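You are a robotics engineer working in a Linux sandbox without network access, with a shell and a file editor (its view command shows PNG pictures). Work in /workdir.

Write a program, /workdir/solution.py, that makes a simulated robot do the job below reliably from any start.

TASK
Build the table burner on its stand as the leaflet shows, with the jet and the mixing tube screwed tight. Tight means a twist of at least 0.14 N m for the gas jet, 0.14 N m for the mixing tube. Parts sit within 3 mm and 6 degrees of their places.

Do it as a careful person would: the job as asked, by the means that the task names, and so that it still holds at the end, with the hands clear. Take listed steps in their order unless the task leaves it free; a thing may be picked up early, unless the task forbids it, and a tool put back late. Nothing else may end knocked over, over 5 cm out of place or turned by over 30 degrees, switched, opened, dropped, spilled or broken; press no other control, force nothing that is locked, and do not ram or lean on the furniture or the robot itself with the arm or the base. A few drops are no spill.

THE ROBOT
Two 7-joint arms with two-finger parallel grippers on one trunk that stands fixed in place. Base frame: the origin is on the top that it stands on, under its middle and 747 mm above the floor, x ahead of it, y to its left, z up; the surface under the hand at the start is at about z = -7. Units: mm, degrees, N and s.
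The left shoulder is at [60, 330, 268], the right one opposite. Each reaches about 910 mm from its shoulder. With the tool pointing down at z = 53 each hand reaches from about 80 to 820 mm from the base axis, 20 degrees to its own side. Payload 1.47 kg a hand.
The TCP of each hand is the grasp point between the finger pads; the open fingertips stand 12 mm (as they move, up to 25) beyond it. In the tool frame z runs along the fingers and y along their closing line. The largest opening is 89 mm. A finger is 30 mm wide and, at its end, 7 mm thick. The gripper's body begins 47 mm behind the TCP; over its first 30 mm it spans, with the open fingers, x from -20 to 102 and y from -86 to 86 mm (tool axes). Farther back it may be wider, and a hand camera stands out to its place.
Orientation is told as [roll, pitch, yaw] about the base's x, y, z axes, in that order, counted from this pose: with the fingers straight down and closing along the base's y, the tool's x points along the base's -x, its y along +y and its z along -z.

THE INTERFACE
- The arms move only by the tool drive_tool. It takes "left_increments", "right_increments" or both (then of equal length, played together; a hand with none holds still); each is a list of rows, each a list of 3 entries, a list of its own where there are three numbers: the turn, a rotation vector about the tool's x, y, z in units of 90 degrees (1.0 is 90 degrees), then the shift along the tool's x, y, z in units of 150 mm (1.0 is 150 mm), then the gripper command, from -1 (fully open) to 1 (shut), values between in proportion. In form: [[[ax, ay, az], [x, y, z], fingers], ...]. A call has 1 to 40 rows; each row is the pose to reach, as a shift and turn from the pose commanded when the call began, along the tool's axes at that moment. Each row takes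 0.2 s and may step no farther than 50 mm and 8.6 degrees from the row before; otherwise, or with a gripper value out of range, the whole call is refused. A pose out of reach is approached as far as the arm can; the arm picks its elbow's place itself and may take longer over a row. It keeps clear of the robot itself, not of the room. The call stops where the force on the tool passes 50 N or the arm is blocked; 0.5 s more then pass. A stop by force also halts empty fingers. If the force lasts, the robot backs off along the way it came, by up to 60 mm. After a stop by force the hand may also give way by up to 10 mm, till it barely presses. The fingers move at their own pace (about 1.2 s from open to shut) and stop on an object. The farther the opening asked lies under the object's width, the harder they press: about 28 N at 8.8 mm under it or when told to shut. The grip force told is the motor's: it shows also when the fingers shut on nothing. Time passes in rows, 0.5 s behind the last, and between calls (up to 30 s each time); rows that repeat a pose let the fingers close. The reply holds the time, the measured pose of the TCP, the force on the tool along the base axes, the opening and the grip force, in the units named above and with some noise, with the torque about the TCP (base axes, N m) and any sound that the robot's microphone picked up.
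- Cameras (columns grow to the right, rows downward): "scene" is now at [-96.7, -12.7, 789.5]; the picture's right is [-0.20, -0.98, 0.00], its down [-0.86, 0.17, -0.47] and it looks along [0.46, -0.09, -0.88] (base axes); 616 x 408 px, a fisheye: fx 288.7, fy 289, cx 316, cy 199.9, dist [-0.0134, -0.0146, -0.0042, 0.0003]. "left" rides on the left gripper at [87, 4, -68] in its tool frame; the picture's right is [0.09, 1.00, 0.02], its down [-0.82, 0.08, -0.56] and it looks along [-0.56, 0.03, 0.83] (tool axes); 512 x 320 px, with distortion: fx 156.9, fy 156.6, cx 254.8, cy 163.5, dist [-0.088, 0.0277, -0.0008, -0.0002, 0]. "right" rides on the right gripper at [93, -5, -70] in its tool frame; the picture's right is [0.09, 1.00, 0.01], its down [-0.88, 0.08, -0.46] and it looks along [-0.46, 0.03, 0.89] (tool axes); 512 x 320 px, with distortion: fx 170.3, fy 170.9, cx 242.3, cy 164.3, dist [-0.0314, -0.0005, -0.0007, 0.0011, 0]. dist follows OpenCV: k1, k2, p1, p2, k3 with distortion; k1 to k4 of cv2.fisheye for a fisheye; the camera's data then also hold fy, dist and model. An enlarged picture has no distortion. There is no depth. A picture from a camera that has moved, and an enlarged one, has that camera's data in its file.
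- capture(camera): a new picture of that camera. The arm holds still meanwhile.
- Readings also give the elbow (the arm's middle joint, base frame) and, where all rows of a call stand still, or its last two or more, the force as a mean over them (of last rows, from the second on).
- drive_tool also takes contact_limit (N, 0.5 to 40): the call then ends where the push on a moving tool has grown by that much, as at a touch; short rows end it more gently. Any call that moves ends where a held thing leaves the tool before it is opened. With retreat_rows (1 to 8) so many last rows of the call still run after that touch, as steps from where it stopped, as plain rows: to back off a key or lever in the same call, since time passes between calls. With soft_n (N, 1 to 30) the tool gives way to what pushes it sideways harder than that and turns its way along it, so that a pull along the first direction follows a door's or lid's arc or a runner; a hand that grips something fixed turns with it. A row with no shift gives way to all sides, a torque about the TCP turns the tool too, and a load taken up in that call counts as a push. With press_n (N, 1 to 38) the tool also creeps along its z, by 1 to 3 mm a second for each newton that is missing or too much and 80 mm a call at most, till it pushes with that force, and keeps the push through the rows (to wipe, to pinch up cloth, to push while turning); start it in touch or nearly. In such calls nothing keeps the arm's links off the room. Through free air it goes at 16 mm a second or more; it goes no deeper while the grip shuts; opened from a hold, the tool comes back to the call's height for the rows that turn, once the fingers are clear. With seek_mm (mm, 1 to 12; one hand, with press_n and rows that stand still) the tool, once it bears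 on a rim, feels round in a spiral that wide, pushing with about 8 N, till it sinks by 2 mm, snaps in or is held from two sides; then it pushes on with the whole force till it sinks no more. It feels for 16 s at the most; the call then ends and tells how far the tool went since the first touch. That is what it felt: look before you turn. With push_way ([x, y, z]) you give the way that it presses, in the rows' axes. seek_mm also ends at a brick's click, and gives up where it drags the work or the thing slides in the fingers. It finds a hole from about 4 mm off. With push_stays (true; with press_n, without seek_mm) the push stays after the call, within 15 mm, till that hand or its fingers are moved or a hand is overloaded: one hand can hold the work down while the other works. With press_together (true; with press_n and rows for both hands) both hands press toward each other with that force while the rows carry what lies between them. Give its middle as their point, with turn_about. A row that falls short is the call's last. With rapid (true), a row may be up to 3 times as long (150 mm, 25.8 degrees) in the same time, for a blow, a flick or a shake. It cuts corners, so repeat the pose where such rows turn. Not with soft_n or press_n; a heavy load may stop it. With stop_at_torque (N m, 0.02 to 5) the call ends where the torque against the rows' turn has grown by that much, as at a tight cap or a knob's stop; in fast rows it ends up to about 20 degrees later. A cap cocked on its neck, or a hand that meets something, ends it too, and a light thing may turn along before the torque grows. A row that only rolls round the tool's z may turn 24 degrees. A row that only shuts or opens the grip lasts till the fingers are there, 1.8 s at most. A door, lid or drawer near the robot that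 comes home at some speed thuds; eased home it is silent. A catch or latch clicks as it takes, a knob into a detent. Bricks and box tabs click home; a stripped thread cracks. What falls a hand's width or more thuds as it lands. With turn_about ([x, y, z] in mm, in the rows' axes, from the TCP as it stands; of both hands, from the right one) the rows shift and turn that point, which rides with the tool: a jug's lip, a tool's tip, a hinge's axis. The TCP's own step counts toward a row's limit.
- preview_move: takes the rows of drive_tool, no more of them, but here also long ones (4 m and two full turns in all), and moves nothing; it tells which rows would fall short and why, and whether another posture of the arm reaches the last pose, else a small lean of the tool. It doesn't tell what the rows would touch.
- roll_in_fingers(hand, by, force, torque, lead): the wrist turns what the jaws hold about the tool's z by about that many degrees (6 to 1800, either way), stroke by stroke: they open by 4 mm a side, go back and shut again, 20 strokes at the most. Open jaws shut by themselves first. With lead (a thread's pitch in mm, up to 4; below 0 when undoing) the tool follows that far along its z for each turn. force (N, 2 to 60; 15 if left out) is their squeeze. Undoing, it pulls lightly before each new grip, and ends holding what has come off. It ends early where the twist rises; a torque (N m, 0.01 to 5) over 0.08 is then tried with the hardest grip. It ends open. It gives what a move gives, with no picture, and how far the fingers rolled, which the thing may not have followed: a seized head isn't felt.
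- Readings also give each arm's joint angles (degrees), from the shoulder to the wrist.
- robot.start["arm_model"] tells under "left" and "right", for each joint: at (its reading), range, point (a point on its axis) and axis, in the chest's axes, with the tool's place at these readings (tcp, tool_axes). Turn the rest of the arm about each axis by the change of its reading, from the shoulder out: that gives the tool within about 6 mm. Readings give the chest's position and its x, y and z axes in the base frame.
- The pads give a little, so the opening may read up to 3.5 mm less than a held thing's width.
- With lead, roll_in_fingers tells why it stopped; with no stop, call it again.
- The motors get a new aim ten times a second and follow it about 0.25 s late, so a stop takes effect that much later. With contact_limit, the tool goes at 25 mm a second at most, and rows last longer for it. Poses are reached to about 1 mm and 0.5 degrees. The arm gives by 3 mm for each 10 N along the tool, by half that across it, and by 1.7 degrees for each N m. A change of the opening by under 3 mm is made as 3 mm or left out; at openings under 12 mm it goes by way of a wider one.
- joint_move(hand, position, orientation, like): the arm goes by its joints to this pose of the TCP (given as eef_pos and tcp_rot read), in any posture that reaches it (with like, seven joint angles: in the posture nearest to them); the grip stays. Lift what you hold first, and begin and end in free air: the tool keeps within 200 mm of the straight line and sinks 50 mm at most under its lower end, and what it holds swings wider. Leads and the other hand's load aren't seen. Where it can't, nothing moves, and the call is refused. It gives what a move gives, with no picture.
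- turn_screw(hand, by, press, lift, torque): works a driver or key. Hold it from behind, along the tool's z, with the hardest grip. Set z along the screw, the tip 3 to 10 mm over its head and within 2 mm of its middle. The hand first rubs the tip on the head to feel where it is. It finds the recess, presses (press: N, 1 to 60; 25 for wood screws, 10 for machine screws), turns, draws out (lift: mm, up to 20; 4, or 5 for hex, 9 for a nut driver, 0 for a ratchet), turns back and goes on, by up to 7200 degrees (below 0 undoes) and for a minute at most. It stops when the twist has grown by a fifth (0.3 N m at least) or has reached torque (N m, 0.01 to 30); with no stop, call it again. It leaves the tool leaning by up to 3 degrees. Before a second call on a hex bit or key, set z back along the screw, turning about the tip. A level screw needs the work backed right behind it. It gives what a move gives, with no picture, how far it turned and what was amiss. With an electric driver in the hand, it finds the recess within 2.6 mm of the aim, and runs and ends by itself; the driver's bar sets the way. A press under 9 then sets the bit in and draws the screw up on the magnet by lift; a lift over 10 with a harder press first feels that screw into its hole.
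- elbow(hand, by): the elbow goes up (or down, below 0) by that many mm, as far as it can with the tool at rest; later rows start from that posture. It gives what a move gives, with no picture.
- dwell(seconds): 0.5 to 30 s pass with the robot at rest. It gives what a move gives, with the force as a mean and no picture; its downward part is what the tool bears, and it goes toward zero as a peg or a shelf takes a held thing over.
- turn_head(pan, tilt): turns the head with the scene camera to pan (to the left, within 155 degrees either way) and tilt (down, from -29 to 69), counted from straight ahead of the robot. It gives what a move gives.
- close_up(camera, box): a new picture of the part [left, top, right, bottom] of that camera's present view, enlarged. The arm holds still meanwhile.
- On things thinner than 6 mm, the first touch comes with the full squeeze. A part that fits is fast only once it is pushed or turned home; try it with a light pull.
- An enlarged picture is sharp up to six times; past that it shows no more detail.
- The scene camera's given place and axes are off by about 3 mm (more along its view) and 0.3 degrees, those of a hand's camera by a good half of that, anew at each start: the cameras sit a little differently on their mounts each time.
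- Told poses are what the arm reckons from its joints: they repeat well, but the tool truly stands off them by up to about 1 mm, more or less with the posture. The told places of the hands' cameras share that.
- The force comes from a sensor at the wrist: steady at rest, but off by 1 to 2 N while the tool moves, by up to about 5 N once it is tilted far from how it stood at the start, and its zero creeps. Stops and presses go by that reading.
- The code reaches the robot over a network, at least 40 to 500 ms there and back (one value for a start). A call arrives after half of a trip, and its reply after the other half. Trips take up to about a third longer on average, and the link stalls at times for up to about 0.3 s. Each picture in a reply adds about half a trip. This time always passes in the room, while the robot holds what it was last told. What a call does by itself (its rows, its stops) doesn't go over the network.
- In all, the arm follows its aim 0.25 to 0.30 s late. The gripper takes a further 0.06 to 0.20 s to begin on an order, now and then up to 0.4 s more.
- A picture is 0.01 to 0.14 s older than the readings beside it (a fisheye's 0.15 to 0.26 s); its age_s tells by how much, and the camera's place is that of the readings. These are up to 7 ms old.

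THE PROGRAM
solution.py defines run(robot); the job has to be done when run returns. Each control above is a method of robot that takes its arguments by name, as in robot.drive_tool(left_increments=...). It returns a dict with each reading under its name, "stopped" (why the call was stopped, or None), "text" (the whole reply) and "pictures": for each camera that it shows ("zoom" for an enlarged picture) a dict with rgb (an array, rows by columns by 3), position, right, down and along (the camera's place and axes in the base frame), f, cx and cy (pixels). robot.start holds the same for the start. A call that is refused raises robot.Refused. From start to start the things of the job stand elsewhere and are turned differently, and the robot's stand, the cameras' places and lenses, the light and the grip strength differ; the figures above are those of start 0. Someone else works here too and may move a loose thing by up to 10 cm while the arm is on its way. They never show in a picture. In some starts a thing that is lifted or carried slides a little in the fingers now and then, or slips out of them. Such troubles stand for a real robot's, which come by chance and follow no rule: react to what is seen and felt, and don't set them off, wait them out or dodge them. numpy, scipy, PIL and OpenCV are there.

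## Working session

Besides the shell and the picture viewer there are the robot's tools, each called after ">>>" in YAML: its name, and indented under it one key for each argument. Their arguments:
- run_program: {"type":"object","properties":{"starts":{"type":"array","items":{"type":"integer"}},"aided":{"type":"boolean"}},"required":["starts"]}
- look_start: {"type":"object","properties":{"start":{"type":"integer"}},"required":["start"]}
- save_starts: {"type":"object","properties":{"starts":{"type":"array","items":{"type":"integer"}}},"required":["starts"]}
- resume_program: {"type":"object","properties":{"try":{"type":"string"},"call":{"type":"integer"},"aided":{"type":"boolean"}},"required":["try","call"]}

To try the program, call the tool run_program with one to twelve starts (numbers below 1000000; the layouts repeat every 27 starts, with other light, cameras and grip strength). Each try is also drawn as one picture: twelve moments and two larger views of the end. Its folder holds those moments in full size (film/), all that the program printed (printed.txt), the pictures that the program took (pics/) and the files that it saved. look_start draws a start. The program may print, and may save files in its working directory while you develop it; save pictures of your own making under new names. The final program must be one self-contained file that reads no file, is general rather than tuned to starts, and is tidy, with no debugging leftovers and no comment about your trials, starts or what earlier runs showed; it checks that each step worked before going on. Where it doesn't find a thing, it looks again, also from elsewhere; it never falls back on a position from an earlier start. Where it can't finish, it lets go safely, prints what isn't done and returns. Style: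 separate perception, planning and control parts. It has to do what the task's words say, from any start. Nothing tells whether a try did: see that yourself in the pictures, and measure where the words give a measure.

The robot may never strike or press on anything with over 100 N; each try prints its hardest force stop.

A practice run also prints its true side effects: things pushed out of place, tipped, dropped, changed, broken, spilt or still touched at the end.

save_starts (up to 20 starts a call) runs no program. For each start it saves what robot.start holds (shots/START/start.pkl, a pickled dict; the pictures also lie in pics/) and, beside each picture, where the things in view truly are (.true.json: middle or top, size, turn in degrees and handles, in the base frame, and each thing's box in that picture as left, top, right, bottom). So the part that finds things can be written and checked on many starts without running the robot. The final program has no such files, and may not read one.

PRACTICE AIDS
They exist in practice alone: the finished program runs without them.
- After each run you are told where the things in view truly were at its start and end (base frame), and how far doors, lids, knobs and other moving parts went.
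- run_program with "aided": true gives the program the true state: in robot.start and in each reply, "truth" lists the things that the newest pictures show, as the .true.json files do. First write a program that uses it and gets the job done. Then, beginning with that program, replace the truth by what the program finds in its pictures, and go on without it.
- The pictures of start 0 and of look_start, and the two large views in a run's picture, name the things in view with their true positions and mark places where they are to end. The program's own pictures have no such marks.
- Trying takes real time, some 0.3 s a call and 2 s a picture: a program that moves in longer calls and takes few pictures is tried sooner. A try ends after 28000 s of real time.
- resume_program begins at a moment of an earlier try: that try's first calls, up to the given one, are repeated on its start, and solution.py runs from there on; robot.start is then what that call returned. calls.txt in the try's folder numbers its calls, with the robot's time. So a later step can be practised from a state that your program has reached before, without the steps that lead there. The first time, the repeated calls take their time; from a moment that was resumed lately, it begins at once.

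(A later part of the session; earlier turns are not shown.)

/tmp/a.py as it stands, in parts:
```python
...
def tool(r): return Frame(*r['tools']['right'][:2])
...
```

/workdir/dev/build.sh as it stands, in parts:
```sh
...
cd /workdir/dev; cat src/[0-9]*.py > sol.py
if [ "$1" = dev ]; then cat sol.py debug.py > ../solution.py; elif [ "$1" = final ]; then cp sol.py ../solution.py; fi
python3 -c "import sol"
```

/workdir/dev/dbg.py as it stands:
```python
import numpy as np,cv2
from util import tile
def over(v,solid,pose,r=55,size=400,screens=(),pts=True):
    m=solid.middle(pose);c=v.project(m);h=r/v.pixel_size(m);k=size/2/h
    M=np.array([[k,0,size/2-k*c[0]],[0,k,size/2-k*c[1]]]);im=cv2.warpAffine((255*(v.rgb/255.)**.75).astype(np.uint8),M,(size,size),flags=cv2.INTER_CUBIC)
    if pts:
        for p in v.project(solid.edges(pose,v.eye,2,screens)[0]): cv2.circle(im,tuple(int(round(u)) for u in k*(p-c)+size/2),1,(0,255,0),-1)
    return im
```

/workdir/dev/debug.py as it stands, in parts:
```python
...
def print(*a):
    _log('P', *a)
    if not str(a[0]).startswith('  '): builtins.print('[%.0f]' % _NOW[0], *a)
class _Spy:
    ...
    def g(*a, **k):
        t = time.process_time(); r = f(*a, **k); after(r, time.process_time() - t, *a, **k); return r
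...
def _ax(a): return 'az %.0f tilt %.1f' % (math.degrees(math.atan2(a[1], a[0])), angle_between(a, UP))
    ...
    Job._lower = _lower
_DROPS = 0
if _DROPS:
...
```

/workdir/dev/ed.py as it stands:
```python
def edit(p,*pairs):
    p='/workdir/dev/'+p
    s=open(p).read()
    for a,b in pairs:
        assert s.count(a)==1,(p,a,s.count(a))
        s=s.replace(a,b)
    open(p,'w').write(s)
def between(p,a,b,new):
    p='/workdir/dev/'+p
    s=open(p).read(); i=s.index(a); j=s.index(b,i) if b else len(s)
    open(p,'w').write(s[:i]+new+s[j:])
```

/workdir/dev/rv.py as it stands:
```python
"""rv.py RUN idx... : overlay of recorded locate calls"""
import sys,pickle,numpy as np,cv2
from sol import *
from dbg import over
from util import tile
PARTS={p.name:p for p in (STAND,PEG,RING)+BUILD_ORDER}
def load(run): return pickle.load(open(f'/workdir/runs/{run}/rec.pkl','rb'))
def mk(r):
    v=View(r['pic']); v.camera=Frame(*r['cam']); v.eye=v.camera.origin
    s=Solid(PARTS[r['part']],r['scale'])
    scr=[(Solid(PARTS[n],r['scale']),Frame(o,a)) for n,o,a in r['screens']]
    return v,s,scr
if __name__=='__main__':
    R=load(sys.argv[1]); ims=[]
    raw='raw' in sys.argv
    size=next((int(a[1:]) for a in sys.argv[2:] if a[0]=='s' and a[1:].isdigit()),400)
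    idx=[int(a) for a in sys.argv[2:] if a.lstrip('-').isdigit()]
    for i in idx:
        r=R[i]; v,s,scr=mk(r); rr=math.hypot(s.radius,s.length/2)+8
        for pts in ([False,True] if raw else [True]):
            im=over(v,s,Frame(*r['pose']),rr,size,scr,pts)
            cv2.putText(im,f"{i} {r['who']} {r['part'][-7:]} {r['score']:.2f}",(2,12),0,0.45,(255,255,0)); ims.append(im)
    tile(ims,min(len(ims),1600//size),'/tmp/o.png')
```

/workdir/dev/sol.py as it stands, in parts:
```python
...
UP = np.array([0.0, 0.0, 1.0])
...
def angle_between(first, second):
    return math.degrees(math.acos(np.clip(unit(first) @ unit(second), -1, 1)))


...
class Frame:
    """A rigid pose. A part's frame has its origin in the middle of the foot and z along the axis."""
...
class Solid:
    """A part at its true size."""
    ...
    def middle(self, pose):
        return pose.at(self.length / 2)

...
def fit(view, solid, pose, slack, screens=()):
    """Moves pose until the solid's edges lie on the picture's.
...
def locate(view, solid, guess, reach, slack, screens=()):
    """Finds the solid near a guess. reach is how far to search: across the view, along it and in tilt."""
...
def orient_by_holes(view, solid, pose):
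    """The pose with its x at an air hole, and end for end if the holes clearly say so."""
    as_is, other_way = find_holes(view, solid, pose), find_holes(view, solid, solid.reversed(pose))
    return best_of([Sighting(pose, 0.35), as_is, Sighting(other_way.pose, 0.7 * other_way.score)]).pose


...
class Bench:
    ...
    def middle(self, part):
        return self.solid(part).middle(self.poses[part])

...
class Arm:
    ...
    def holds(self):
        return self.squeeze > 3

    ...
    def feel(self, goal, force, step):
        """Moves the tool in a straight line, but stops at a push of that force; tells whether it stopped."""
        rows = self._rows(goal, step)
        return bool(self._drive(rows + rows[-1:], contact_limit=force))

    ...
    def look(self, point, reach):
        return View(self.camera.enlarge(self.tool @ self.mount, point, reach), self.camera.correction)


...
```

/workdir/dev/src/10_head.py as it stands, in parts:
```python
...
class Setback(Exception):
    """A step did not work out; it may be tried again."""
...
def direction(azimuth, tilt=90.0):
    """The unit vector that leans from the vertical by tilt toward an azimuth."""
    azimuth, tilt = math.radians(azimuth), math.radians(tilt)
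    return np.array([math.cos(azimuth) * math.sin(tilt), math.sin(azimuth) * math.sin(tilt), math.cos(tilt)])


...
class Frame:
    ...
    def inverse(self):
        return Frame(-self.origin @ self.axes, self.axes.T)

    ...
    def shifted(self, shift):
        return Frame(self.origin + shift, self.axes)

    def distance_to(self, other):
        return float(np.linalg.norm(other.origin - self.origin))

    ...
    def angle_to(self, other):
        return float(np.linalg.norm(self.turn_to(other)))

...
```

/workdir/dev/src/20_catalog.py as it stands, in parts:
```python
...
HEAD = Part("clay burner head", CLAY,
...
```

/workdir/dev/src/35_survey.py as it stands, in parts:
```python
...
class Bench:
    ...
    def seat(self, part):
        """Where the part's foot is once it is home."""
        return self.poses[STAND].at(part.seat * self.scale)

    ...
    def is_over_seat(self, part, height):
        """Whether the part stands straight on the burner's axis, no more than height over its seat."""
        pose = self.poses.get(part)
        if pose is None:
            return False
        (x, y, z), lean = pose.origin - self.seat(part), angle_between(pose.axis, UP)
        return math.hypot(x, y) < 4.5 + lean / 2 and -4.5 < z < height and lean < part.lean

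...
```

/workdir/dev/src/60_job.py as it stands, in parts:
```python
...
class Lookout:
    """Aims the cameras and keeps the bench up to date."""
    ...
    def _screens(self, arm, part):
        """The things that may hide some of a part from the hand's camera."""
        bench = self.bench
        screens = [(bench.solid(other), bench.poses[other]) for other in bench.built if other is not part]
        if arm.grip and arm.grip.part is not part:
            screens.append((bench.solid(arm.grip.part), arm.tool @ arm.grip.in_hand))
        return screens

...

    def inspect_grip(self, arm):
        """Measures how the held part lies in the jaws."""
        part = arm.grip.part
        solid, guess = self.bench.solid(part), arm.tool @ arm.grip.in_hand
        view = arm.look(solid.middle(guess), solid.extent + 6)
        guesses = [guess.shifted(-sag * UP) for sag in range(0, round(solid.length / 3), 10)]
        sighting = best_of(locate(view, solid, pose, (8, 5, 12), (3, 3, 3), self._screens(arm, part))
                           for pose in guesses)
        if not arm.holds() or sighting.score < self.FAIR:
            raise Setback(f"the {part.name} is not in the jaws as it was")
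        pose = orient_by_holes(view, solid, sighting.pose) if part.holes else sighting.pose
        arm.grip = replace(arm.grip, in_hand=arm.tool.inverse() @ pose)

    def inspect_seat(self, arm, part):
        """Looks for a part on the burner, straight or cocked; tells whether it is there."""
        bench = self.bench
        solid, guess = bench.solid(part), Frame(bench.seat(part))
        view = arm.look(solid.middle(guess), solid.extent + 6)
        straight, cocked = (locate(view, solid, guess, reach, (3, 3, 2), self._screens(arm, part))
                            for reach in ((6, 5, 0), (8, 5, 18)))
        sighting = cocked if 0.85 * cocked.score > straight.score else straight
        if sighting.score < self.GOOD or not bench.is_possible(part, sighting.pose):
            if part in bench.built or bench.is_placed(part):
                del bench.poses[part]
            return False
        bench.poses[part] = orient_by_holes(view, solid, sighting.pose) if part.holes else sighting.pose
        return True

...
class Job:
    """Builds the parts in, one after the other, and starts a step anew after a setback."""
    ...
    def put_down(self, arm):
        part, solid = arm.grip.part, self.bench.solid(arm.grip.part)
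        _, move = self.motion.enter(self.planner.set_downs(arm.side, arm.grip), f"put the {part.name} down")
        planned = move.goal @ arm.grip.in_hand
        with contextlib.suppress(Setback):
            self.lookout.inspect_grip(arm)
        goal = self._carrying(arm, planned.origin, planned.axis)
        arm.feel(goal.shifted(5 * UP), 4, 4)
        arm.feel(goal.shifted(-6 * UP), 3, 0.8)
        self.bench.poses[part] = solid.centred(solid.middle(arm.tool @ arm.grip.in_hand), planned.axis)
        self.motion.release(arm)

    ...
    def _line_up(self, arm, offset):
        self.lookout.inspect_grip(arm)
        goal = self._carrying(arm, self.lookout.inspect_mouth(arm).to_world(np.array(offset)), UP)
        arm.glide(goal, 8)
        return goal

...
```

View /tmp/o.png

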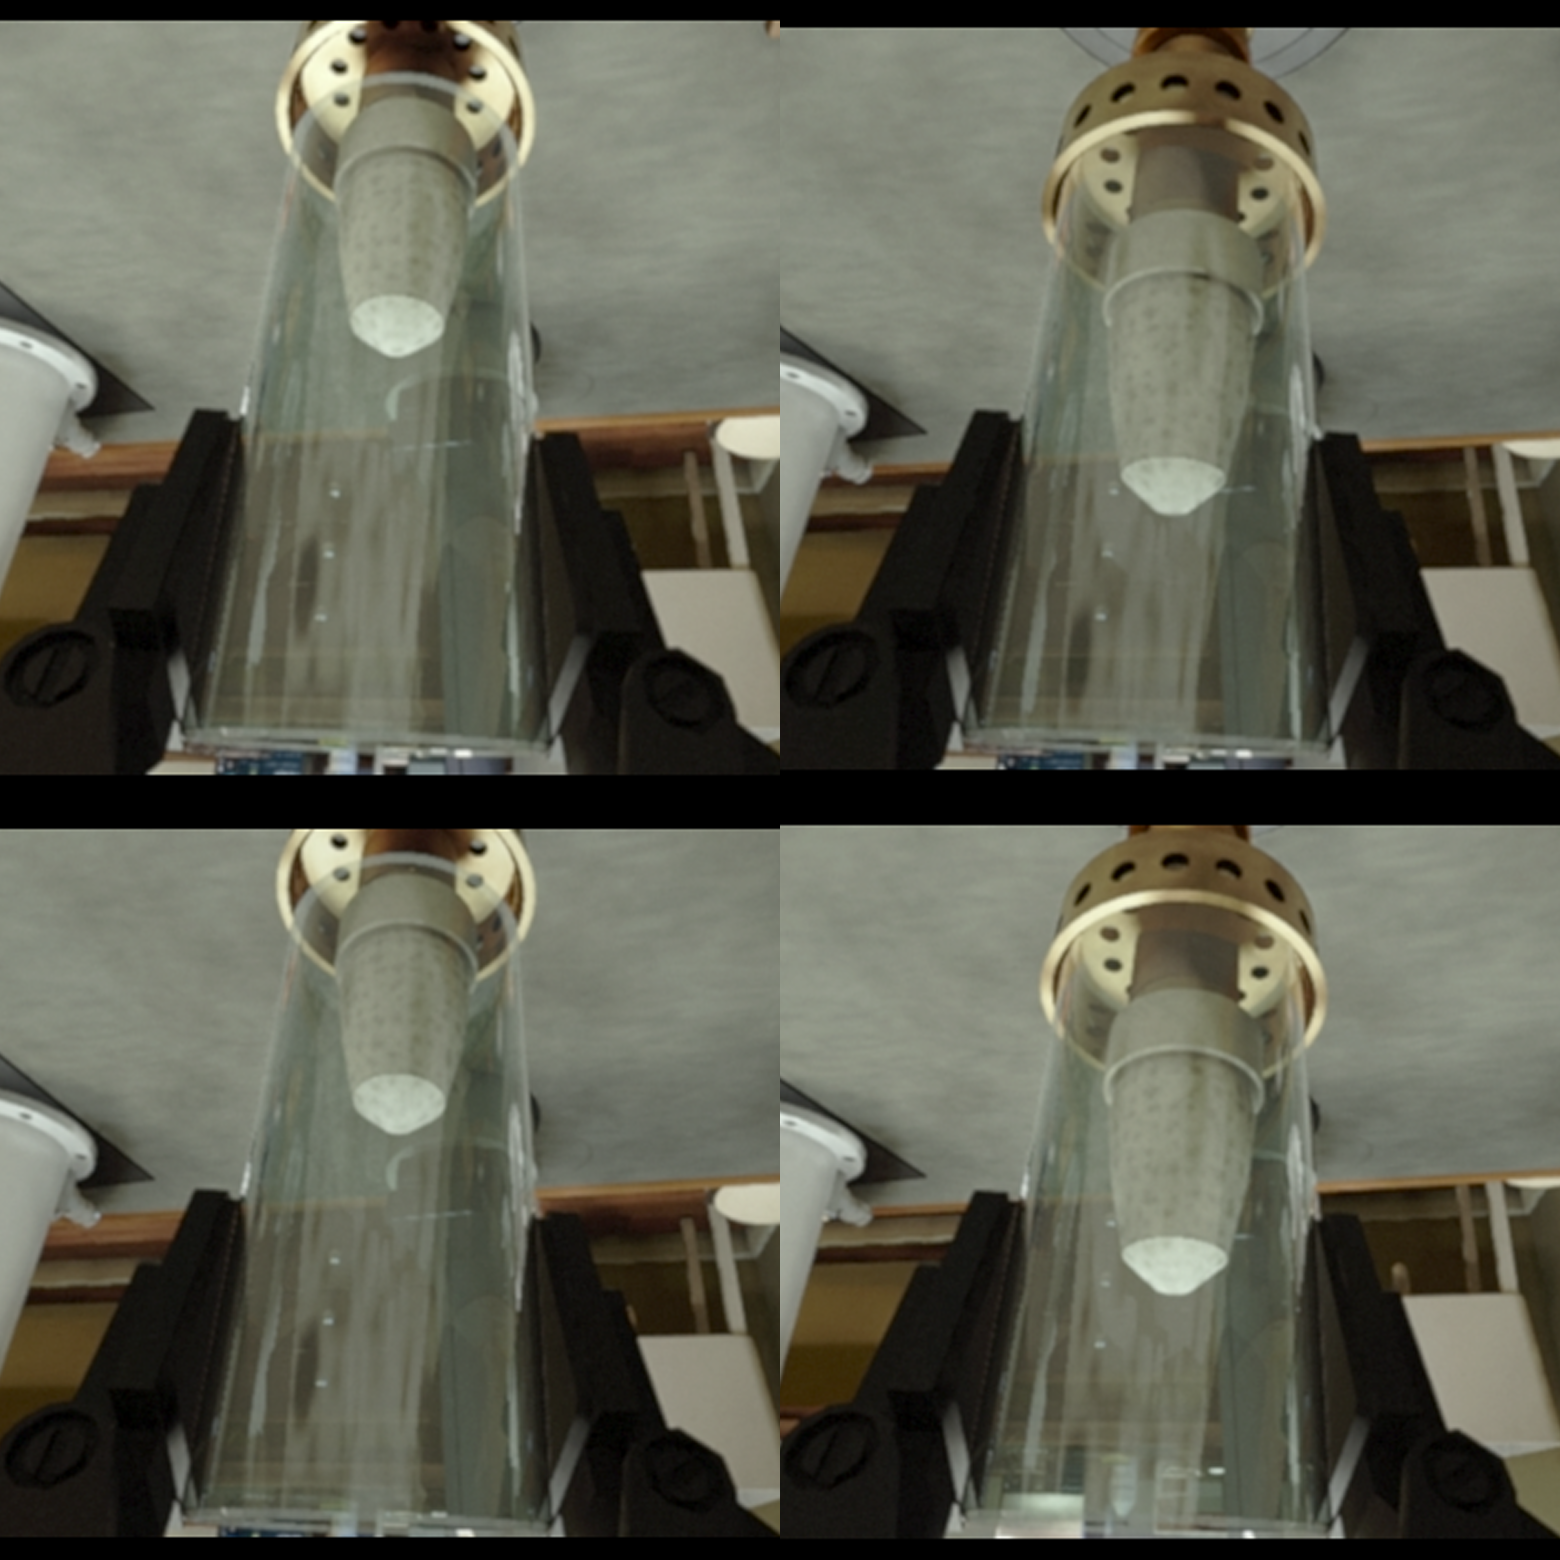

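```bash
cd /workdir/dev && export OMP_NUM_THREADS=1 OPENBLAS_NUM_THREADS=1 && cat src/20_catalog.py && ls -d ../runs/*/rec.pkl | cut -d/ -f3 | cut -d_ -f1 | uniq -c && cat > st6.py <<'E'
"""in-hand measurements: how much better is a far pose than the one that stays"""
from rv import *
import glob
for f in sorted(glob.glob('/workdir/runs/%s_start*/rec.pkl'%sys.argv[1])):
    R=pickle.load(open(f,'rb')); i=0; cnt=collections.Counter()
    while i<len(R):
        r=R[i]
        if tuple(r['reach'])!=(8,5,12): i+=1; continue
        j=i
        while j<len(R) and tuple(R[j]['reach'])==(8,5,12) and np.array_equal(R[j]['cam'][0],r['cam'][0]) and np.array_equal(R[j]['pic']['rgb'],r['pic']['rgb']): j+=1
        b=max(R[i:j],key=lambda x:x['score']); s=Solid(PARTS[r['part']],r['scale']); g=Frame(*r['guess']); p=Frame(*b['pose'])
        d=np.linalg.norm(s.middle(p)-s.middle(g)); a=angle_between(p.axis,g.axis); cnt[r['part']]+=1
        if d>2 or a>2.5:
            v,s,scr=mk(r); st=fit(v,s,g,(3,3,3),scr)
            d2=np.linalg.norm(s.middle(st.pose)-s.middle(g)); a2=angle_between(st.pose.axis,g.axis)
            d3=np.linalg.norm(s.middle(st.pose)-s.middle(p)); a3=angle_between(st.pose.axis,p.axis)
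            print(f.split('/')[3],i,r['part'][-7:],cnt[r['part']],f"best {b['score']:.2f} d {d:.1f} a {a:.1f} | stay {st.score:.2f} d {d2:.1f} a {a2:.1f} | apart {d3:.1f} {a3:.1f}")
        i=j
E
python3 st6.py '02[56]'
```

```text
# ----------------------------------------------------------------------------------------------
# Catalog: the parts at their nominal size. The true size is measured and applied as a scale.
# ----------------------------------------------------------------------------------------------

@dataclass(frozen=True, eq=False)
class Part:
    name: str
    tint: tuple             # log red/green, blue/green and brightness, against the table
    outline: tuple          # closed (radius, height) section of the solid of revolution
    tilts: tuple = ()       # tilts, other than upright, at which it can lie on the table or a board's edge
    bands: tuple = ()       # (radius, from height, to height) of the walls to hold; the first is for fitting
    holes: tuple = ()       # wall radius, height and radius of its four air holes
    host: "Part" = None     # the part whose top it has to meet first
    seat: float = 0.0       # height of its foot over the stand's foot, once it is home
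    lean: float = 5.5       # how far it may lean there
    threaded: bool = False
    reversible: bool = False


BRASS, STEEL, COPPER, GLASS = (0.26, -0.6, -0.35), (0.01, 0.0, 0.27), (0.42, -0.3, -0.35), (-0.08, 0.0, -0.1)
CLAY, WHITE, WOOD, IRON = (0.1, -0.1, 0.38), (0.03, -0.01, 0.3), (0.28, -0.3, -0.25), (0.01, 0.06, -0.23)

STAND = Part("burner stand", IRON,
             ((0, 0), (60.5, 0), (62, 2), (62, 11), (59, 14), (50, 15), (48, 17), (22, 19), (14, 24), (14, 26),
              (11, 28), (11, 40), (13, 41), (13, 44), (5, 44), (5, 51), (4, 52), (0, 52)))
JET = Part("gas jet", STEEL,
           ((5, 0), (12.2, 0), (12.9, 0.6), (12.9, 12), (12.2, 13), (6, 13), (6, 20), (4.8, 21), (0, 21), (0, 10),
            (5, 10)),
           tilts=(90, 135), bands=((13, 3.5, 12),), host=STAND, seat=44.3, threaded=True)
TUBE = Part("mixing tube", BRASS,
            ((6, 0), (14.2, 0), (15, 0.7), (15, 10.2), (14.2, 11), (11, 11), (11, 31), (8, 35), (8, 62), (7, 63),
             (6.3, 63)),
            tilts=(98, 80, 110), bands=((11, 14, 31), (8, 36, 62), (15, 1.5, 10)), holes=(11, 21, 3.5),
            host=JET, seat=57.4, threaded=True)
SHUTTER = Part("air shutter", COPPER,
               ((11.4, 0), (14.4, 0), (14.4, 15), (15, 15.5), (15, 19.4), (14.4, 20), (11.4, 20)),
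               tilts=(90,), bands=((14.8, 10, 20), (14.5, 1, 14)), holes=(14.4, 9, 3), host=TUBE, seat=68.4)
GALLERY = Part("pierced gallery", BRASS,
               ((8.4, 0), (11.5, 0), (11.5, 13), (27.8, 15.5), (27.8, 31.5), (29, 34), (27, 34), (25.4, 31),
                (25.4, 18), (11.5, 18), (11.5, 36), (10, 36), (9, 34.8)),
               tilts=(86, 45, 180), bands=((28.9, 17, 34), (11.5, 1, 12)), host=TUBE, seat=104.4)
HEAD = Part("clay burner head", CLAY,
            ((0, 0), (8.6, 0), (8.6, 9), (11.1, 9), (11.1, 24), (10, 25), (0, 25)),
            tilts=(90, 180), bands=((11, 12.5, 24), (8.5, 0.5, 9)), host=GALLERY, seat=131.4)
MANTLE = Part("tall mantle", WHITE,
              ((11.7, 0), (15, 0), (15, 13.4), (14.2, 14), (12.5, 14), (13.6, 20.2), (11.1, 35.5), (8.5, 46),
               (2.1, 51.7), (0, 52), (0, 47), (11.7, 13)),
              tilts=(100,), bands=((15, 2.5, 13),), host=HEAD, seat=147.5)
CHIMNEY = Part("glass chimney", GLASS, ((22.3, 0), (24.6, 0), (24.6, 110), (22.3, 110)),
               tilts=(90,), bands=((24.6, 70, 108),), host=GALLERY, seat=122.4, lean=2.2, reversible=True)
PEG = Part("board peg", WOOD, ((0, 0), (7.5, 0), (7.5, 11), (0, 11)))
RING = Part("board ring", WOOD, ((10, 0), (17, 0), (17, 8), (10, 8)))

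BUILD_ORDER = (JET, TUBE, SHUTTER, GALLERY, HEAD, MANTLE, CHIMNEY)
BOARD_SIDE, BOARD_HEIGHT = 200.0, 10.0
LEAFLET_DEPTH, LEAFLET_HEIGHT = 0.458, 0.633        # as shares of its width
THREAD_PITCH = 1.5


      1 013
      1 014
      2 016
      2 017
     12 018
     12 019
     12 020
     12 021
     12 022
      8 024
     12 025
     12 026
025_start124 73 er head 3 best 0.57 d 2.6 a 1.9 | stay 0.57 d 2.6 a 1.9 | apart 0.0 0.0
025_start124 86  mantle 4 best 0.54 d 9.0 a 9.3 | stay 0.40 d 8.3 a 1.9 | apart 2.6 7.4
025_start124 91  mantle 6 best 0.56 d 5.3 a 8.4 | stay 0.53 d 0.9 a 1.1 | apart 4.6 7.4
025_start124 93  mantle 7 best 0.66 d 7.3 a 2.0 | stay 0.56 d 1.2 a 0.7 | apart 6.1 2.0
025_start132 96 er head 3 best 0.62 d 2.1 a 1.6 | stay 0.61 d 3.6 a 3.7 | apart 1.5 5.3
025_start132 101  mantle 1 best 0.59 d 2.8 a 0.9 | stay 0.59 d 2.8 a 0.9 | apart 0.0 0.0
025_start132 107  mantle 3 best 0.59 d 2.1 a 5.8 | stay 0.59 d 1.8 a 5.5 | apart 0.3 0.4
025_start132 114  mantle 6 best 0.59 d 1.1 a 2.8 | stay 0.59 d 1.1 a 2.8 | apart 0.0 0.0
025_start132 125 chimney 1 best 0.64 d 2.2 a 0.9 | stay 0.64 d 2.2 a 0.9 | apart 0.0 0.0
025_start133 41 ng tube 6 best 0.68 d 0.7 a 5.2 | stay 0.65 d 0.5 a 5.1 | apart 0.2 0.2
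025_start133 62 shutter 5 best 0.75 d 0.5 a 3.3 | stay 0.74 d 0.5 a 3.3 | apart 0.0 0.0
025_start133 87 er head 3 best 0.65 d 4.1 a 2.1 | stay 0.56 d 4.0 a 3.1 | apart 0.1 5.2
025_start133 92  mantle 1 best 0.70 d 2.1 a 0.4 | stay 0.69 d 2.0 a 0.4 | apart 0.2 0.4
025_start133 98  mantle 3 best 0.69 d 1.0 a 3.4 | stay 0.69 d 1.0 a 3.4 | apart 0.1 0.1
025_start134 81 er head 3 best 0.75 d 3.2 a 2.0 | stay 0.74 d 2.6 a 1.8 | apart 0.6 0.7
025_start134 95  mantle 4 best 0.73 d 2.3 a 6.7 | stay 0.73 d 2.3 a 6.7 | apart 0.0 0.0
025_start135 76 er head 3 best 0.58 d 3.3 a 1.7 | stay 0.53 d 2.8 a 3.8 | apart 0.4 5.3
025_start135 82  mantle 1 best 0.72 d 2.5 a 0.3 | stay 0.71 d 2.4 a 0.4 | apart 0.1 0.3
025_start135 90  mantle 4 best 0.53 d 3.8 a 3.9 | stay 0.51 d 3.9 a 3.4 | apart 0.1 0.6
025_start135 92  mantle 5 best 0.54 d 5.1 a 6.2 | stay 0.52 d 0.3 a 0.8 | apart 5.1 6.2
025_start135 95  mantle 6 best 0.69 d 2.0 a 0.8 | stay 0.69 d 2.0 a 0.8 | apart 0.0 0.0
025_start137 88 er head 1 best 0.75 d 2.6 a 0.5 | stay 0.65 d 3.5 a 5.0 | apart 1.2 4.5
025_start137 98  mantle 1 best 0.59 d 3.6 a 0.5 | stay 0.57 d 4.1 a 0.8 | apart 0.7 1.0
025_start138 81 er head 4 best 0.80 d 4.4 a 2.3 | stay 0.80 d 4.4 a 2.3 | apart 0.0 0.0
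025_start140 55 shutter 4 best 0.70 d 0.4 a 3.4 | stay 0.70 d 0.4 a 3.4 | apart 0.0 0.0
025_start140 80 er head 3 best 0.79 d 2.0 a 1.2 | stay 0.77 d 1.9 a 1.1 | apart 0.1 0.2
025_start140 93  mantle 4 best 0.71 d 3.4 a 9.8 | stay 0.68 d 2.0 a 5.5 | apart 1.5 4.3
025_start148 85 er head 4 best 0.67 d 3.7 a 2.4 | stay 0.67 d 3.7 a 2.4 | apart 0.0 0.0
025_start148 98  mantle 4 best 0.71 d 1.3 a 5.0 | stay 0.70 d 1.4 a 5.1 | apart 0.1 0.1
025_start151 73 er head 3 best 0.73 d 3.9 a 1.9 | stay 0.73 d 3.9 a 1.9 | apart 0.0 0.0
025_start151 85  mantle 3 best 0.66 d 1.9 a 5.8 | stay 0.61 d 1.8 a 5.7 | apart 0.2 0.1
025_start151 102 chimney 2 best 0.65 d 2.9 a 0.3 | stay 0.65 d 2.9 a 0.3 | apart 0.0 0.0
026_start152 31 ng tube 1 best 0.60 d 0.8 a 2.9 | stay 0.60 d 0.8 a 2.9 | apart 0.0 0.0
026_start152 78 er head 3 best 0.63 d 1.0 a 5.5 | stay 0.63 d 2.9 a 3.8 | apart 3.8 2.2
026_start152 79 er head 4 best 0.65 d 0.5 a 5.6 | stay 0.59 d 1.6 a 1.3 | apart 1.2 4.7
026_start153 79 er head 3 best 0.63 d 2.2 a 1.7 | stay 0.63 d 2.2 a 1.7 | apart 0.0 0.0
026_start154 37 ng tube 2 best 0.56 d 3.9 a 4.5 | stay 0.53 d 3.6 a 4.2 | apart 0.3 0.5
026_start154 88 er head 3 best 0.60 d 2.9 a 1.5 | stay 0.60 d 2.9 a 1.5 | apart 0.0 0.0
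026_start155 25 ng tube 1 best 0.60 d 2.5 a 0.6 | stay 0.60 d 2.5 a 0.6 | apart 0.0 0.0
026_start155 75 er head 3 best 0.68 d 2.9 a 2.2 | stay 0.68 d 2.4 a 1.9 | apart 0.5 0.3
026_start155 86  mantle 3 best 0.70 d 1.7 a 5.0 | stay 0.70 d 1.7 a 5.0 | apart 0.0 0.0
026_start157 75 er head 3 best 0.57 d 6.3 a 2.3 | stay 0.53 d 5.3 a 2.9 | apart 1.0 1.2
026_start157 81  mantle 1 best 0.62 d 2.5 a 1.2 | stay 0.61 d 2.6 a 0.8 | apart 0.2 0.5
026_start158 25 ng tube 1 best 0.52 d 3.1 a 0.5 | stay 0.52 d 3.1 a 0.5 | apart 0.0 0.0
026_start158 102 chimney 1 best 0.64 d 23.1 a 1.0 | stay 0.29 d 0.7 a 1.1 | apart 22.8 0.8
026_start159 103 chimney 3 best 0.61 d 6.0 a 4.8 | stay 0.59 d 0.8 a 0.4 | apart 5.3 4.9
026_start159 112 chimney 5 best 0.55 d 3.9 a 0.7 | stay 0.42 d 1.0 a 3.1 | apart 4.8 3.3
026_start160 82 er head 3 best 0.76 d 4.3 a 2.3 | stay 0.74 d 3.8 a 2.0 | apart 0.5 0.3
026_start161 81 er head 3 best 0.75 d 3.3 a 2.0 | stay 0.71 d 2.9 a 1.7 | apart 0.4 0.3
026_start162 82 er head 3 best 0.61 d 2.7 a 1.8 | stay 0.61 d 2.7 a 1.8 | apart 0.0 0.0
026_start162 88  mantle 1 best 0.65 d 2.4 a 0.4 | stay 0.64 d 2.3 a 0.3 | apart 0.1 0.2
026_start163 78 er head 3 best 0.68 d 2.7 a 1.8 | stay 0.68 d 2.7 a 1.8 | apart 0.0 0.0
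```

```bash
cd /workdir/dev && export OMP_NUM_THREADS=1 OPENBLAS_NUM_THREADS=1 && (python3 st6.py '0[12][01289]'; python3 st6.py 024) | grep chimney; cat > st7.py <<'E'
"""seat checks: offsets and leans"""
from rv import *
import glob
D=collections.defaultdict(list)
for f in sorted(glob.glob('/workdir/runs/%s_start*/rec.pkl'%sys.argv[1])):
    R=pickle.load(open(f,'rb'))
    for i,r in enumerate(R):
        if tuple(r['reach'])!=(6,5,0): continue
        c=R[i+1] if i+1<len(R) and tuple(R[i+1]['reach'])==(8,5,18) else r
        b=c if 0.85*c['score']>r['score'] else r
        if b['score']<0.52: continue
        s=Solid(PARTS[r['part']],r['scale']); g=Frame(*r['guess'])
        def dev(x):
            p=Frame(*x['pose']); d=s.middle(p)-s.middle(g); return [x['score'],np.hypot(*d[:2]),d[2],angle_between(p.axis,UP)]
        D[r['part']].append(dev(b)+dev(c))
        if dev(b)[1]>2.2 or (r['part']=='glass chimney' and dev(c)[3]>1.5): print(f.split('/')[3],i,r['part'][-7:],np.round(dev(b)+dev(c),2))
for k,v in D.items(): v=np.array(v); print(k,len(v),'xy',np.percentile(v[:,1],[50,90,98,100]).round(1),'lean',np.percentile(v[:,3],[50,90,98,100]).round(1),'cocked lean',np.percentile(v[:,7],[50,90,98,100]).round(1))
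E
python3 st7.py '0[12]?'
```

```text
019_start68 64 chimney 1 best 0.61 d 3.7 a 0.5 | stay 0.55 d 1.3 a 0.6 | apart 2.5 0.7
019_start76 71 chimney 1 best 0.32 d 6.5 a 11.3 | stay 0.29 d 0.6 a 0.5 | apart 6.6 11.5
019_start76 72 chimney 2 best 0.35 d 7.9 a 7.7 | stay 0.33 d 1.0 a 1.1 | apart 8.4 6.7
020_start86 90 chimney 1 best 0.66 d 7.2 a 0.4 | stay 0.43 d 1.1 a 1.9 | apart 6.2 1.7
020_start87 105 chimney 1 best 0.59 d 2.2 a 2.4 | stay 0.49 d 1.7 a 1.3 | apart 0.5 1.2
020_start89 76 chimney 1 best 0.62 d 3.4 a 1.2 | stay 0.63 d 0.6 a 0.2 | apart 3.5 1.1
020_start91 83 chimney 1 best 0.79 d 2.3 a 0.0 | stay 0.70 d 1.6 a 1.6 | apart 3.1 1.6
021_start100 79 chimney 1 best 0.76 d 2.6 a 0.8 | stay 0.75 d 2.3 a 0.8 | apart 0.6 0.2
021_start100 85 chimney 2 best 0.76 d 2.8 a 0.6 | stay 0.64 d 2.2 a 0.2 | apart 0.7 0.5
021_start103 90 chimney 1 best 0.63 d 2.6 a 1.3 | stay 0.57 d 1.9 a 1.2 | apart 0.7 0.1
021_start105 79 chimney 1 best 0.65 d 3.0 a 0.3 | stay 0.62 d 1.2 a 0.4 | apart 1.8 0.3
021_start93 77 chimney 1 best 0.62 d 2.8 a 0.6 | stay 0.60 d 0.6 a 0.2 | apart 2.3 0.8
021_start98 75 chimney 1 best 0.70 d 19.6 a 0.4 | stay 0.33 d 0.7 a 0.8 | apart 19.9 0.6
018_start55 39 shutter [0.85 2.41 3.56 1.84 0.85 2.41 3.56 1.84]
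018_start59 64  mantle [ 0.86  2.33 -0.15  0.29  0.86  2.33 -0.15  0.29]
018_start66 15 gas jet [ 0.59  2.21 -8.58  4.72  0.59  2.21 -8.58  4.72]
018_start66 17 gas jet [ 0.53  2.8  -7.62  3.37  0.53  2.8  -7.62  3.37]
018_start67 77 er head [ 0.74  5.53 -7.01  0.44  0.74  5.53 -7.01  0.44]
018_start67 96 er head [ 0.74  5.71 -6.54  0.3   0.74  5.71 -6.54  0.3 ]
018_start67 115 er head [ 0.74  6.05 -6.19  0.25  0.74  6.05 -6.19  0.25]
018_start67 134 er head [ 0.75  5.52 -6.67  0.49  0.75  5.52 -6.67  0.49]
018_start67 153 er head [ 0.75  6.01 -6.27  0.28  0.75  6.01 -6.27  0.28]
018_start67 172 er head [ 0.75  6.17 -5.98  0.35  0.75  6.17 -5.98  0.35]
018_start67 191 er head [ 0.74  6.2  -5.87  0.05  0.74  6.2  -5.87  0.05]
018_start67 210 er head [ 0.75  6.15 -6.19  0.28  0.75  6.15 -6.19  0.28]
019_start74 13 gas jet [ 0.54  3.16 -6.67  2.43  0.54  3.16 -6.67  2.43]
019_start76 16 gas jet [0.86 2.66 3.76 0.19 0.86 2.66 3.76 0.19]
019_start76 17 gas jet [0.89 2.59 3.99 0.17 0.89 2.59 3.99 0.17]
019_start76 18 gas jet [0.83 2.45 1.32 0.45 0.83 2.45 1.32 0.45]
019_start76 33 ng tube [0.78 2.67 3.67 0.16 0.78 2.67 3.67 0.16]
019_start76 34 ng tube [0.79 2.78 3.84 0.25 0.79 2.78 3.84 0.25]
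019_start76 35 ng tube [ 0.77  2.98 -0.29  0.12  0.77  2.98 -0.29  0.12]
019_start76 51 gallery [ 0.81  2.91 -0.52  0.35  0.81  2.91 -0.52  0.35]
019_start76 59 er head [0.8  2.58 0.15 0.18 0.8  2.58 0.15 0.18]
019_start76 67  mantle [ 0.82  2.77 -0.67  0.15  0.82  2.77 -0.67  0.15]
019_start76 83 chimney [ 0.62  3.83 -3.59  0.39  0.62  3.83 -3.59  0.39]
020_start81 67 er head [0.82 2.44 2.56 0.17 0.82 2.44 2.56 0.17]
020_start83 61 er head [0.79 2.57 2.39 0.35 0.79 2.57 2.39 0.35]
020_start86 73 er head [0.79 2.45 2.51 0.23 0.79 2.45 2.51 0.23]
020_start88 77  mantle [0.71 2.28 0.21 0.69 0.71 2.28 0.21 0.69]
020_start89 64 er head [0.85 2.68 1.88 0.14 0.85 2.68 1.88 0.14]
020_start91 63 er head [0.82 2.44 2.   0.14 0.82 2.44 2.   0.14]
021_start101 61 er head [0.84 2.51 2.44 0.32 0.84 2.51 2.44 0.32]
021_start103 78 er head [0.81 2.21 2.65 0.35 0.81 2.21 2.65 0.35]
021_start103 126  mantle [0.79 6.24 0.46 4.24 0.79 6.24 0.46 4.24]
021_start92 62 er head [0.8  2.47 1.99 0.29 0.8  2.47 1.99 0.29]
021_start93 61 er head [0.78 2.78 2.53 0.45 0.78 2.78 2.53 0.45]
021_start94 96 er head [0.78 2.45 2.66 0.07 0.78 2.45 2.66 0.07]
021_start98 62 er head [0.76 2.44 2.21 0.66 0.76 2.44 2.21 0.66]
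022_start102 13 gas jet [ 0.53  2.81 -8.28  1.21  0.53  2.81 -8.28  1.21]
022_start102 19 gas jet [ 0.53  2.88 -8.29  1.19  0.53  2.88 -8.29  1.19]
022_start102 89 er head [ 0.55  5.62 -6.56  2.06  0.55  5.62 -6.56  2.06]
022_start106 60 er head [ 0.64  4.09 -6.12  2.81  0.64  4.09 -6.12  2.81]
022_start106 68 er head [ 0.65  4.28 -5.76  2.58  0.65  4.28 -5.76  2.58]
022_start106 76 er head [ 0.65  4.33 -5.72  2.56  0.65  4.33 -5.72  2.56]
022_start106 96 er head [ 0.69  6.65 -4.02  1.2   0.69  6.65 -4.02  1.2 ]
022_start106 103 er head [ 0.66  5.13 -8.46  4.85  0.66  5.13 -8.46  4.85]
022_start106 120 er head [0.84 2.7  3.54 0.84 0.84 2.7  3.54 0.84]
022_start106 124 er head [0.86 2.67 3.31 0.83 0.86 2.67 3.31 0.83]
022_start106 128 er head [0.86 2.67 3.32 0.86 0.86 2.67 3.32 0.86]
022_start106 132 er head [0.85 2.5  2.91 0.77 0.85 2.5  2.91 0.77]
022_start106 136 er head [0.85 2.58 3.09 0.76 0.85 2.58 3.09 0.76]
022_start106 146 er head [0.86 2.5  3.17 0.77 0.86 2.5  3.17 0.77]
022_start108 65 er head [ 0.55  7.53 -4.87  0.31  0.55  7.53 -4.87  0.31]
022_start109 18 gas jet [ 0.56  2.34 -8.91  0.74  0.56  2.34 -8.91  0.74]
022_start109 70 er head [ 0.64  8.2  -4.94  0.32  0.64  8.2  -4.94  0.32]
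022_start109 108  mantle [ 0.75  6.33 -0.95  4.95  0.75  6.33 -0.95  4.95]
022_start113 97 er head [0.83 2.27 2.34 0.25 0.83 2.27 2.34 0.25]
024_start116 63 er head [0.71 3.17 2.72 0.52 0.71 3.17 2.72 0.52]
024_start128 62 er head [0.81 2.37 2.45 0.47 0.81 2.37 2.45 0.47]
024_start129 67 er head [0.79 2.2  2.75 0.55 0.79 2.2  2.75 0.55]
025_start124 123 chimney [ 0.72  3.42  1.12  1.97  0.71  1.28 -0.34  0.71]
025_start134 120 chimney [ 0.72  1.61 -1.57  1.76  0.72  1.61 -1.57  1.76]
025_start137 106  mantle [0.79 2.94 0.44 1.7  0.79 2.94 0.44 1.7 ]
026_start158 86 er head [0.8  3.44 0.29 0.19 0.79 3.45 0.32 0.09]
026_start159 116 chimney [ 0.56  1.98 -1.52  3.83  0.57  2.08 -0.41  4.7 ]
026_start159 119 chimney [ 0.6   5.5  -1.51  1.3   0.65  2.63 -0.97  6.01]
gas jet 377 xy [0.5 1.  2.3 3.2] lean [0.3 0.9 3.1 4.7] cocked lean [0.4 0.9 3.1 8.5]
mixing tube 267 xy [0.4 0.9 1.4 3. ] lean [0.2 0.4 0.6 0.6] cocked lean [0.2 0.4 0.6 0.6]
air shutter 103 xy [0.7 1.6 1.9 2.4] lean [0.4 1.8 4.8 7.5] cocked lean [ 0.4  2.2 18.2 19. ]
pierced gallery 111 xy [0.5 1.  1.2 2.9] lean [0.3 0.6 4.4 4.5] cocked lean [0.3 0.6 4.4 4.5]
clay burner head 117 xy [1.9 5.3 6.5 8.2] lean [0.4 1.  2.7 4.8] cocked lean [0.4 1.  2.7 5.2]
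tall mantle 106 xy [1.2 1.9 2.9 6.3] lean [0.4 0.8 1.7 5. ] cocked lean [0.4 0.8 1.7 5. ]
glass chimney 83 xy [0.9 1.8 3.6 5.5] lean [0.4 0.8 1.8 3.8] cocked lean [0.4 0.8 2.8 6. ]
```

```bash
cd /workdir/dev && export OMP_NUM_THREADS=1 OPENBLAS_NUM_THREADS=1 && cat > /tmp/e1.py <<'E'
from ed import *
between('src/60_job.py','    def inspect_grip(self, arm):','    def inspect_seat(self','''    def held_pose(self, arm):
        """Measures where the held part is; it counts as shifted in the jaws only if the picture clearly says so."""
        part = arm.grip.part
        solid, guess = self.bench.solid(part), arm.tool @ arm.grip.in_hand
        view = arm.look(solid.middle(guess), solid.extent + 6)
        searches = [(guess.shifted(-sag * UP), (8, 5, 12)) for sag in range(0, round(solid.length / 3), 10)]
        sightings = [locate(view, solid, pose, reach, (3, 3, 3), self._screens(arm, part))
                     for pose, reach in [(guess, (2, 0, 0)), *searches]]
        sighting = max(sightings, key=lambda found: found.score - 0.005 * min(
            guess.distance_to(found.pose) + 2 * guess.angle_to(found.pose), 12))
        if not arm.holds() or sighting.score < self.FAIR:
            raise Setback(f"the {part.name} is not in the jaws as it was")
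        return orient_by_holes(view, solid, sighting.pose) if part.holes else sighting.pose

    def inspect_grip(self, arm):
        arm.grip = replace(arm.grip, in_hand=arm.tool.inverse() @ self.held_pose(arm))

''')
edit('src/60_job.py',('''            self.lookout.inspect_grip(arm)
            if angle_between((arm.tool @ arm.grip.in_hand).axis, UP) > 4:''','''            if angle_between(self.lookout.held_pose(arm).axis, UP) > 4:'''))
edit('src/20_catalog.py',('''    lean: float = 5.5       # how far it may lean there
''','''    lean: float = 5.5       # how far it may lean there
    play: float = 5.0       # how far its middle may be off the burner's axis there
'''),('host=HEAD, seat=147.5)','host=HEAD, seat=147.5, play=7.5)'),('lean=2.2, reversible','lean=2.2, play=3.5, reversible'))
edit('src/35_survey.py',('''        (x, y, z), lean = pose.origin - self.seat(part), angle_between(pose.axis, UP)
        return math.hypot(x, y) < 4.5 + lean / 2 and -4.5 < z < height and lean < part.lean''','''        x, y, z = self.middle(part) - self.solid(part).middle(Frame(self.seat(part)))
        return math.hypot(x, y) < part.play and -4.5 < z < height and angle_between(pose.axis, UP) < part.lean'''))
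edit('debug.py',('_DROPS = 0','''_BADTILT = 4.5
if _BADTILT:
    _lw2 = Job._lower; _ca = Job._carrying; _hp = Lookout.held_pose; _tilted = []
    def _lower2(self, arm, aim):
        if arm.grip.part is not CHIMNEY or _tilted: return _lw2(self, arm, aim)
        g = np.random.default_rng(); ax = direction(g.uniform(0, 360), g.uniform(3, _BADTILT)); _tilted.append(1); print('TEST tilt', _ax(ax))
        Job._carrying = staticmethod(lambda arm, foot, axis: _ca(arm, foot, ax))
        try:
            above = self._line_up(arm, (0, 0, 4)); arm.feel(above.shifted(-26 * UP), 3, 1)
        finally: Job._carrying = staticmethod(_ca)
        return True
    Job._lower = _lower2
_DROPS = 0'''))
E
PYTHONPATH=.:$PYTHONPATH python3 /tmp/e1.py && ./build.sh dev && sed -n 1,109p src/10_head.py
```

```text
"""Builds the table burner on its stand.

The file has five parts: the catalog of what is known about the parts, perception (pictures to
poses), planning (poses to collision-free arm postures), control (postures to robot calls) and
the job, which ties them together. Lengths are in mm and angles in degrees.
"""
import collections
import contextlib
import functools
import itertools
import math
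from dataclasses import dataclass, field, replace

import cv2
import numpy as np
from scipy.spatial.transform import Rotation

UP = np.array([0.0, 0.0, 1.0])
SIDES = ("left", "right")


class Setback(Exception):
    """A step did not work out; it may be tried again."""


class NoWay(Setback):
    """A move cannot be made, and nothing has moved."""


def unit(vectors):
    vectors = np.asarray(vectors, float)
    return vectors / np.maximum(np.linalg.norm(vectors, axis=-1, keepdims=True), 1e-12)


def direction(azimuth, tilt=90.0):
    """The unit vector that leans from the vertical by tilt toward an azimuth."""
    azimuth, tilt = math.radians(azimuth), math.radians(tilt)
    return np.array([math.cos(azimuth) * math.sin(tilt), math.sin(azimuth) * math.sin(tilt), math.cos(tilt)])


def angle_between(first, second):
    return math.degrees(math.acos(np.clip(unit(first) @ unit(second), -1, 1)))


def turn_about(axis, angle):
    return Rotation.from_rotvec(unit(axis) * angle, degrees=True).as_matrix()


def count_near(point, others):
    return sum(np.linalg.norm(point - other) < 15 for other in others)


def grid_around(centre, reach, step):
    """Points of a level square grid."""
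    ticks = step * np.arange(-round(reach / step), round(reach / step) + 1)
    x, y = np.meshgrid(ticks, ticks)
    return centre + np.c_[x.ravel(), y.ravel(), np.zeros(x.size)]


@dataclass(frozen=True, eq=False)
class Frame:
    """A rigid pose. A part's frame has its origin in the middle of the foot and z along the axis."""
    origin: np.ndarray
    axes: np.ndarray = field(default_factory=lambda: np.eye(3))

    @classmethod
    def along(cls, origin, axis, toward=(0.6, 0.5, 0.4)):
        """The frame with z along axis, and x as near to toward as that allows."""
        axis = unit(axis)
        across = unit(np.cross(axis, toward))
        return cls(np.asarray(origin, float), np.c_[np.cross(across, axis), across, axis])

    @property
    def axis(self):
        return self.axes[:, 2]

    def __matmul__(self, other):
        return Frame(self.to_world(other.origin), self.axes @ other.axes)

    def inverse(self):
        return Frame(-self.origin @ self.axes, self.axes.T)

    def to_world(self, points):
        return self.origin + points @ self.axes.T

    def to_local(self, points):
        return (points - self.origin) @ self.axes

    def at(self, height):
        return self.origin + height * self.axis

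    def shifted(self, shift):
        return Frame(self.origin + shift, self.axes)

    def distance_to(self, other):
        return float(np.linalg.norm(other.origin - self.origin))

    def turn_to(self, other):
        """The rotation vector, in this frame's axes, that leads to the other frame."""
        return Rotation.from_matrix(self.axes.T @ other.axes).as_rotvec(degrees=True)

    def angle_to(self, other):
        return float(np.linalg.norm(self.turn_to(other)))

    def facing(self, toward):
        """This frame, rolled about its z so that x points as nearly as it can that way."""
        return Frame.along(self.origin, self.axis, toward)
```

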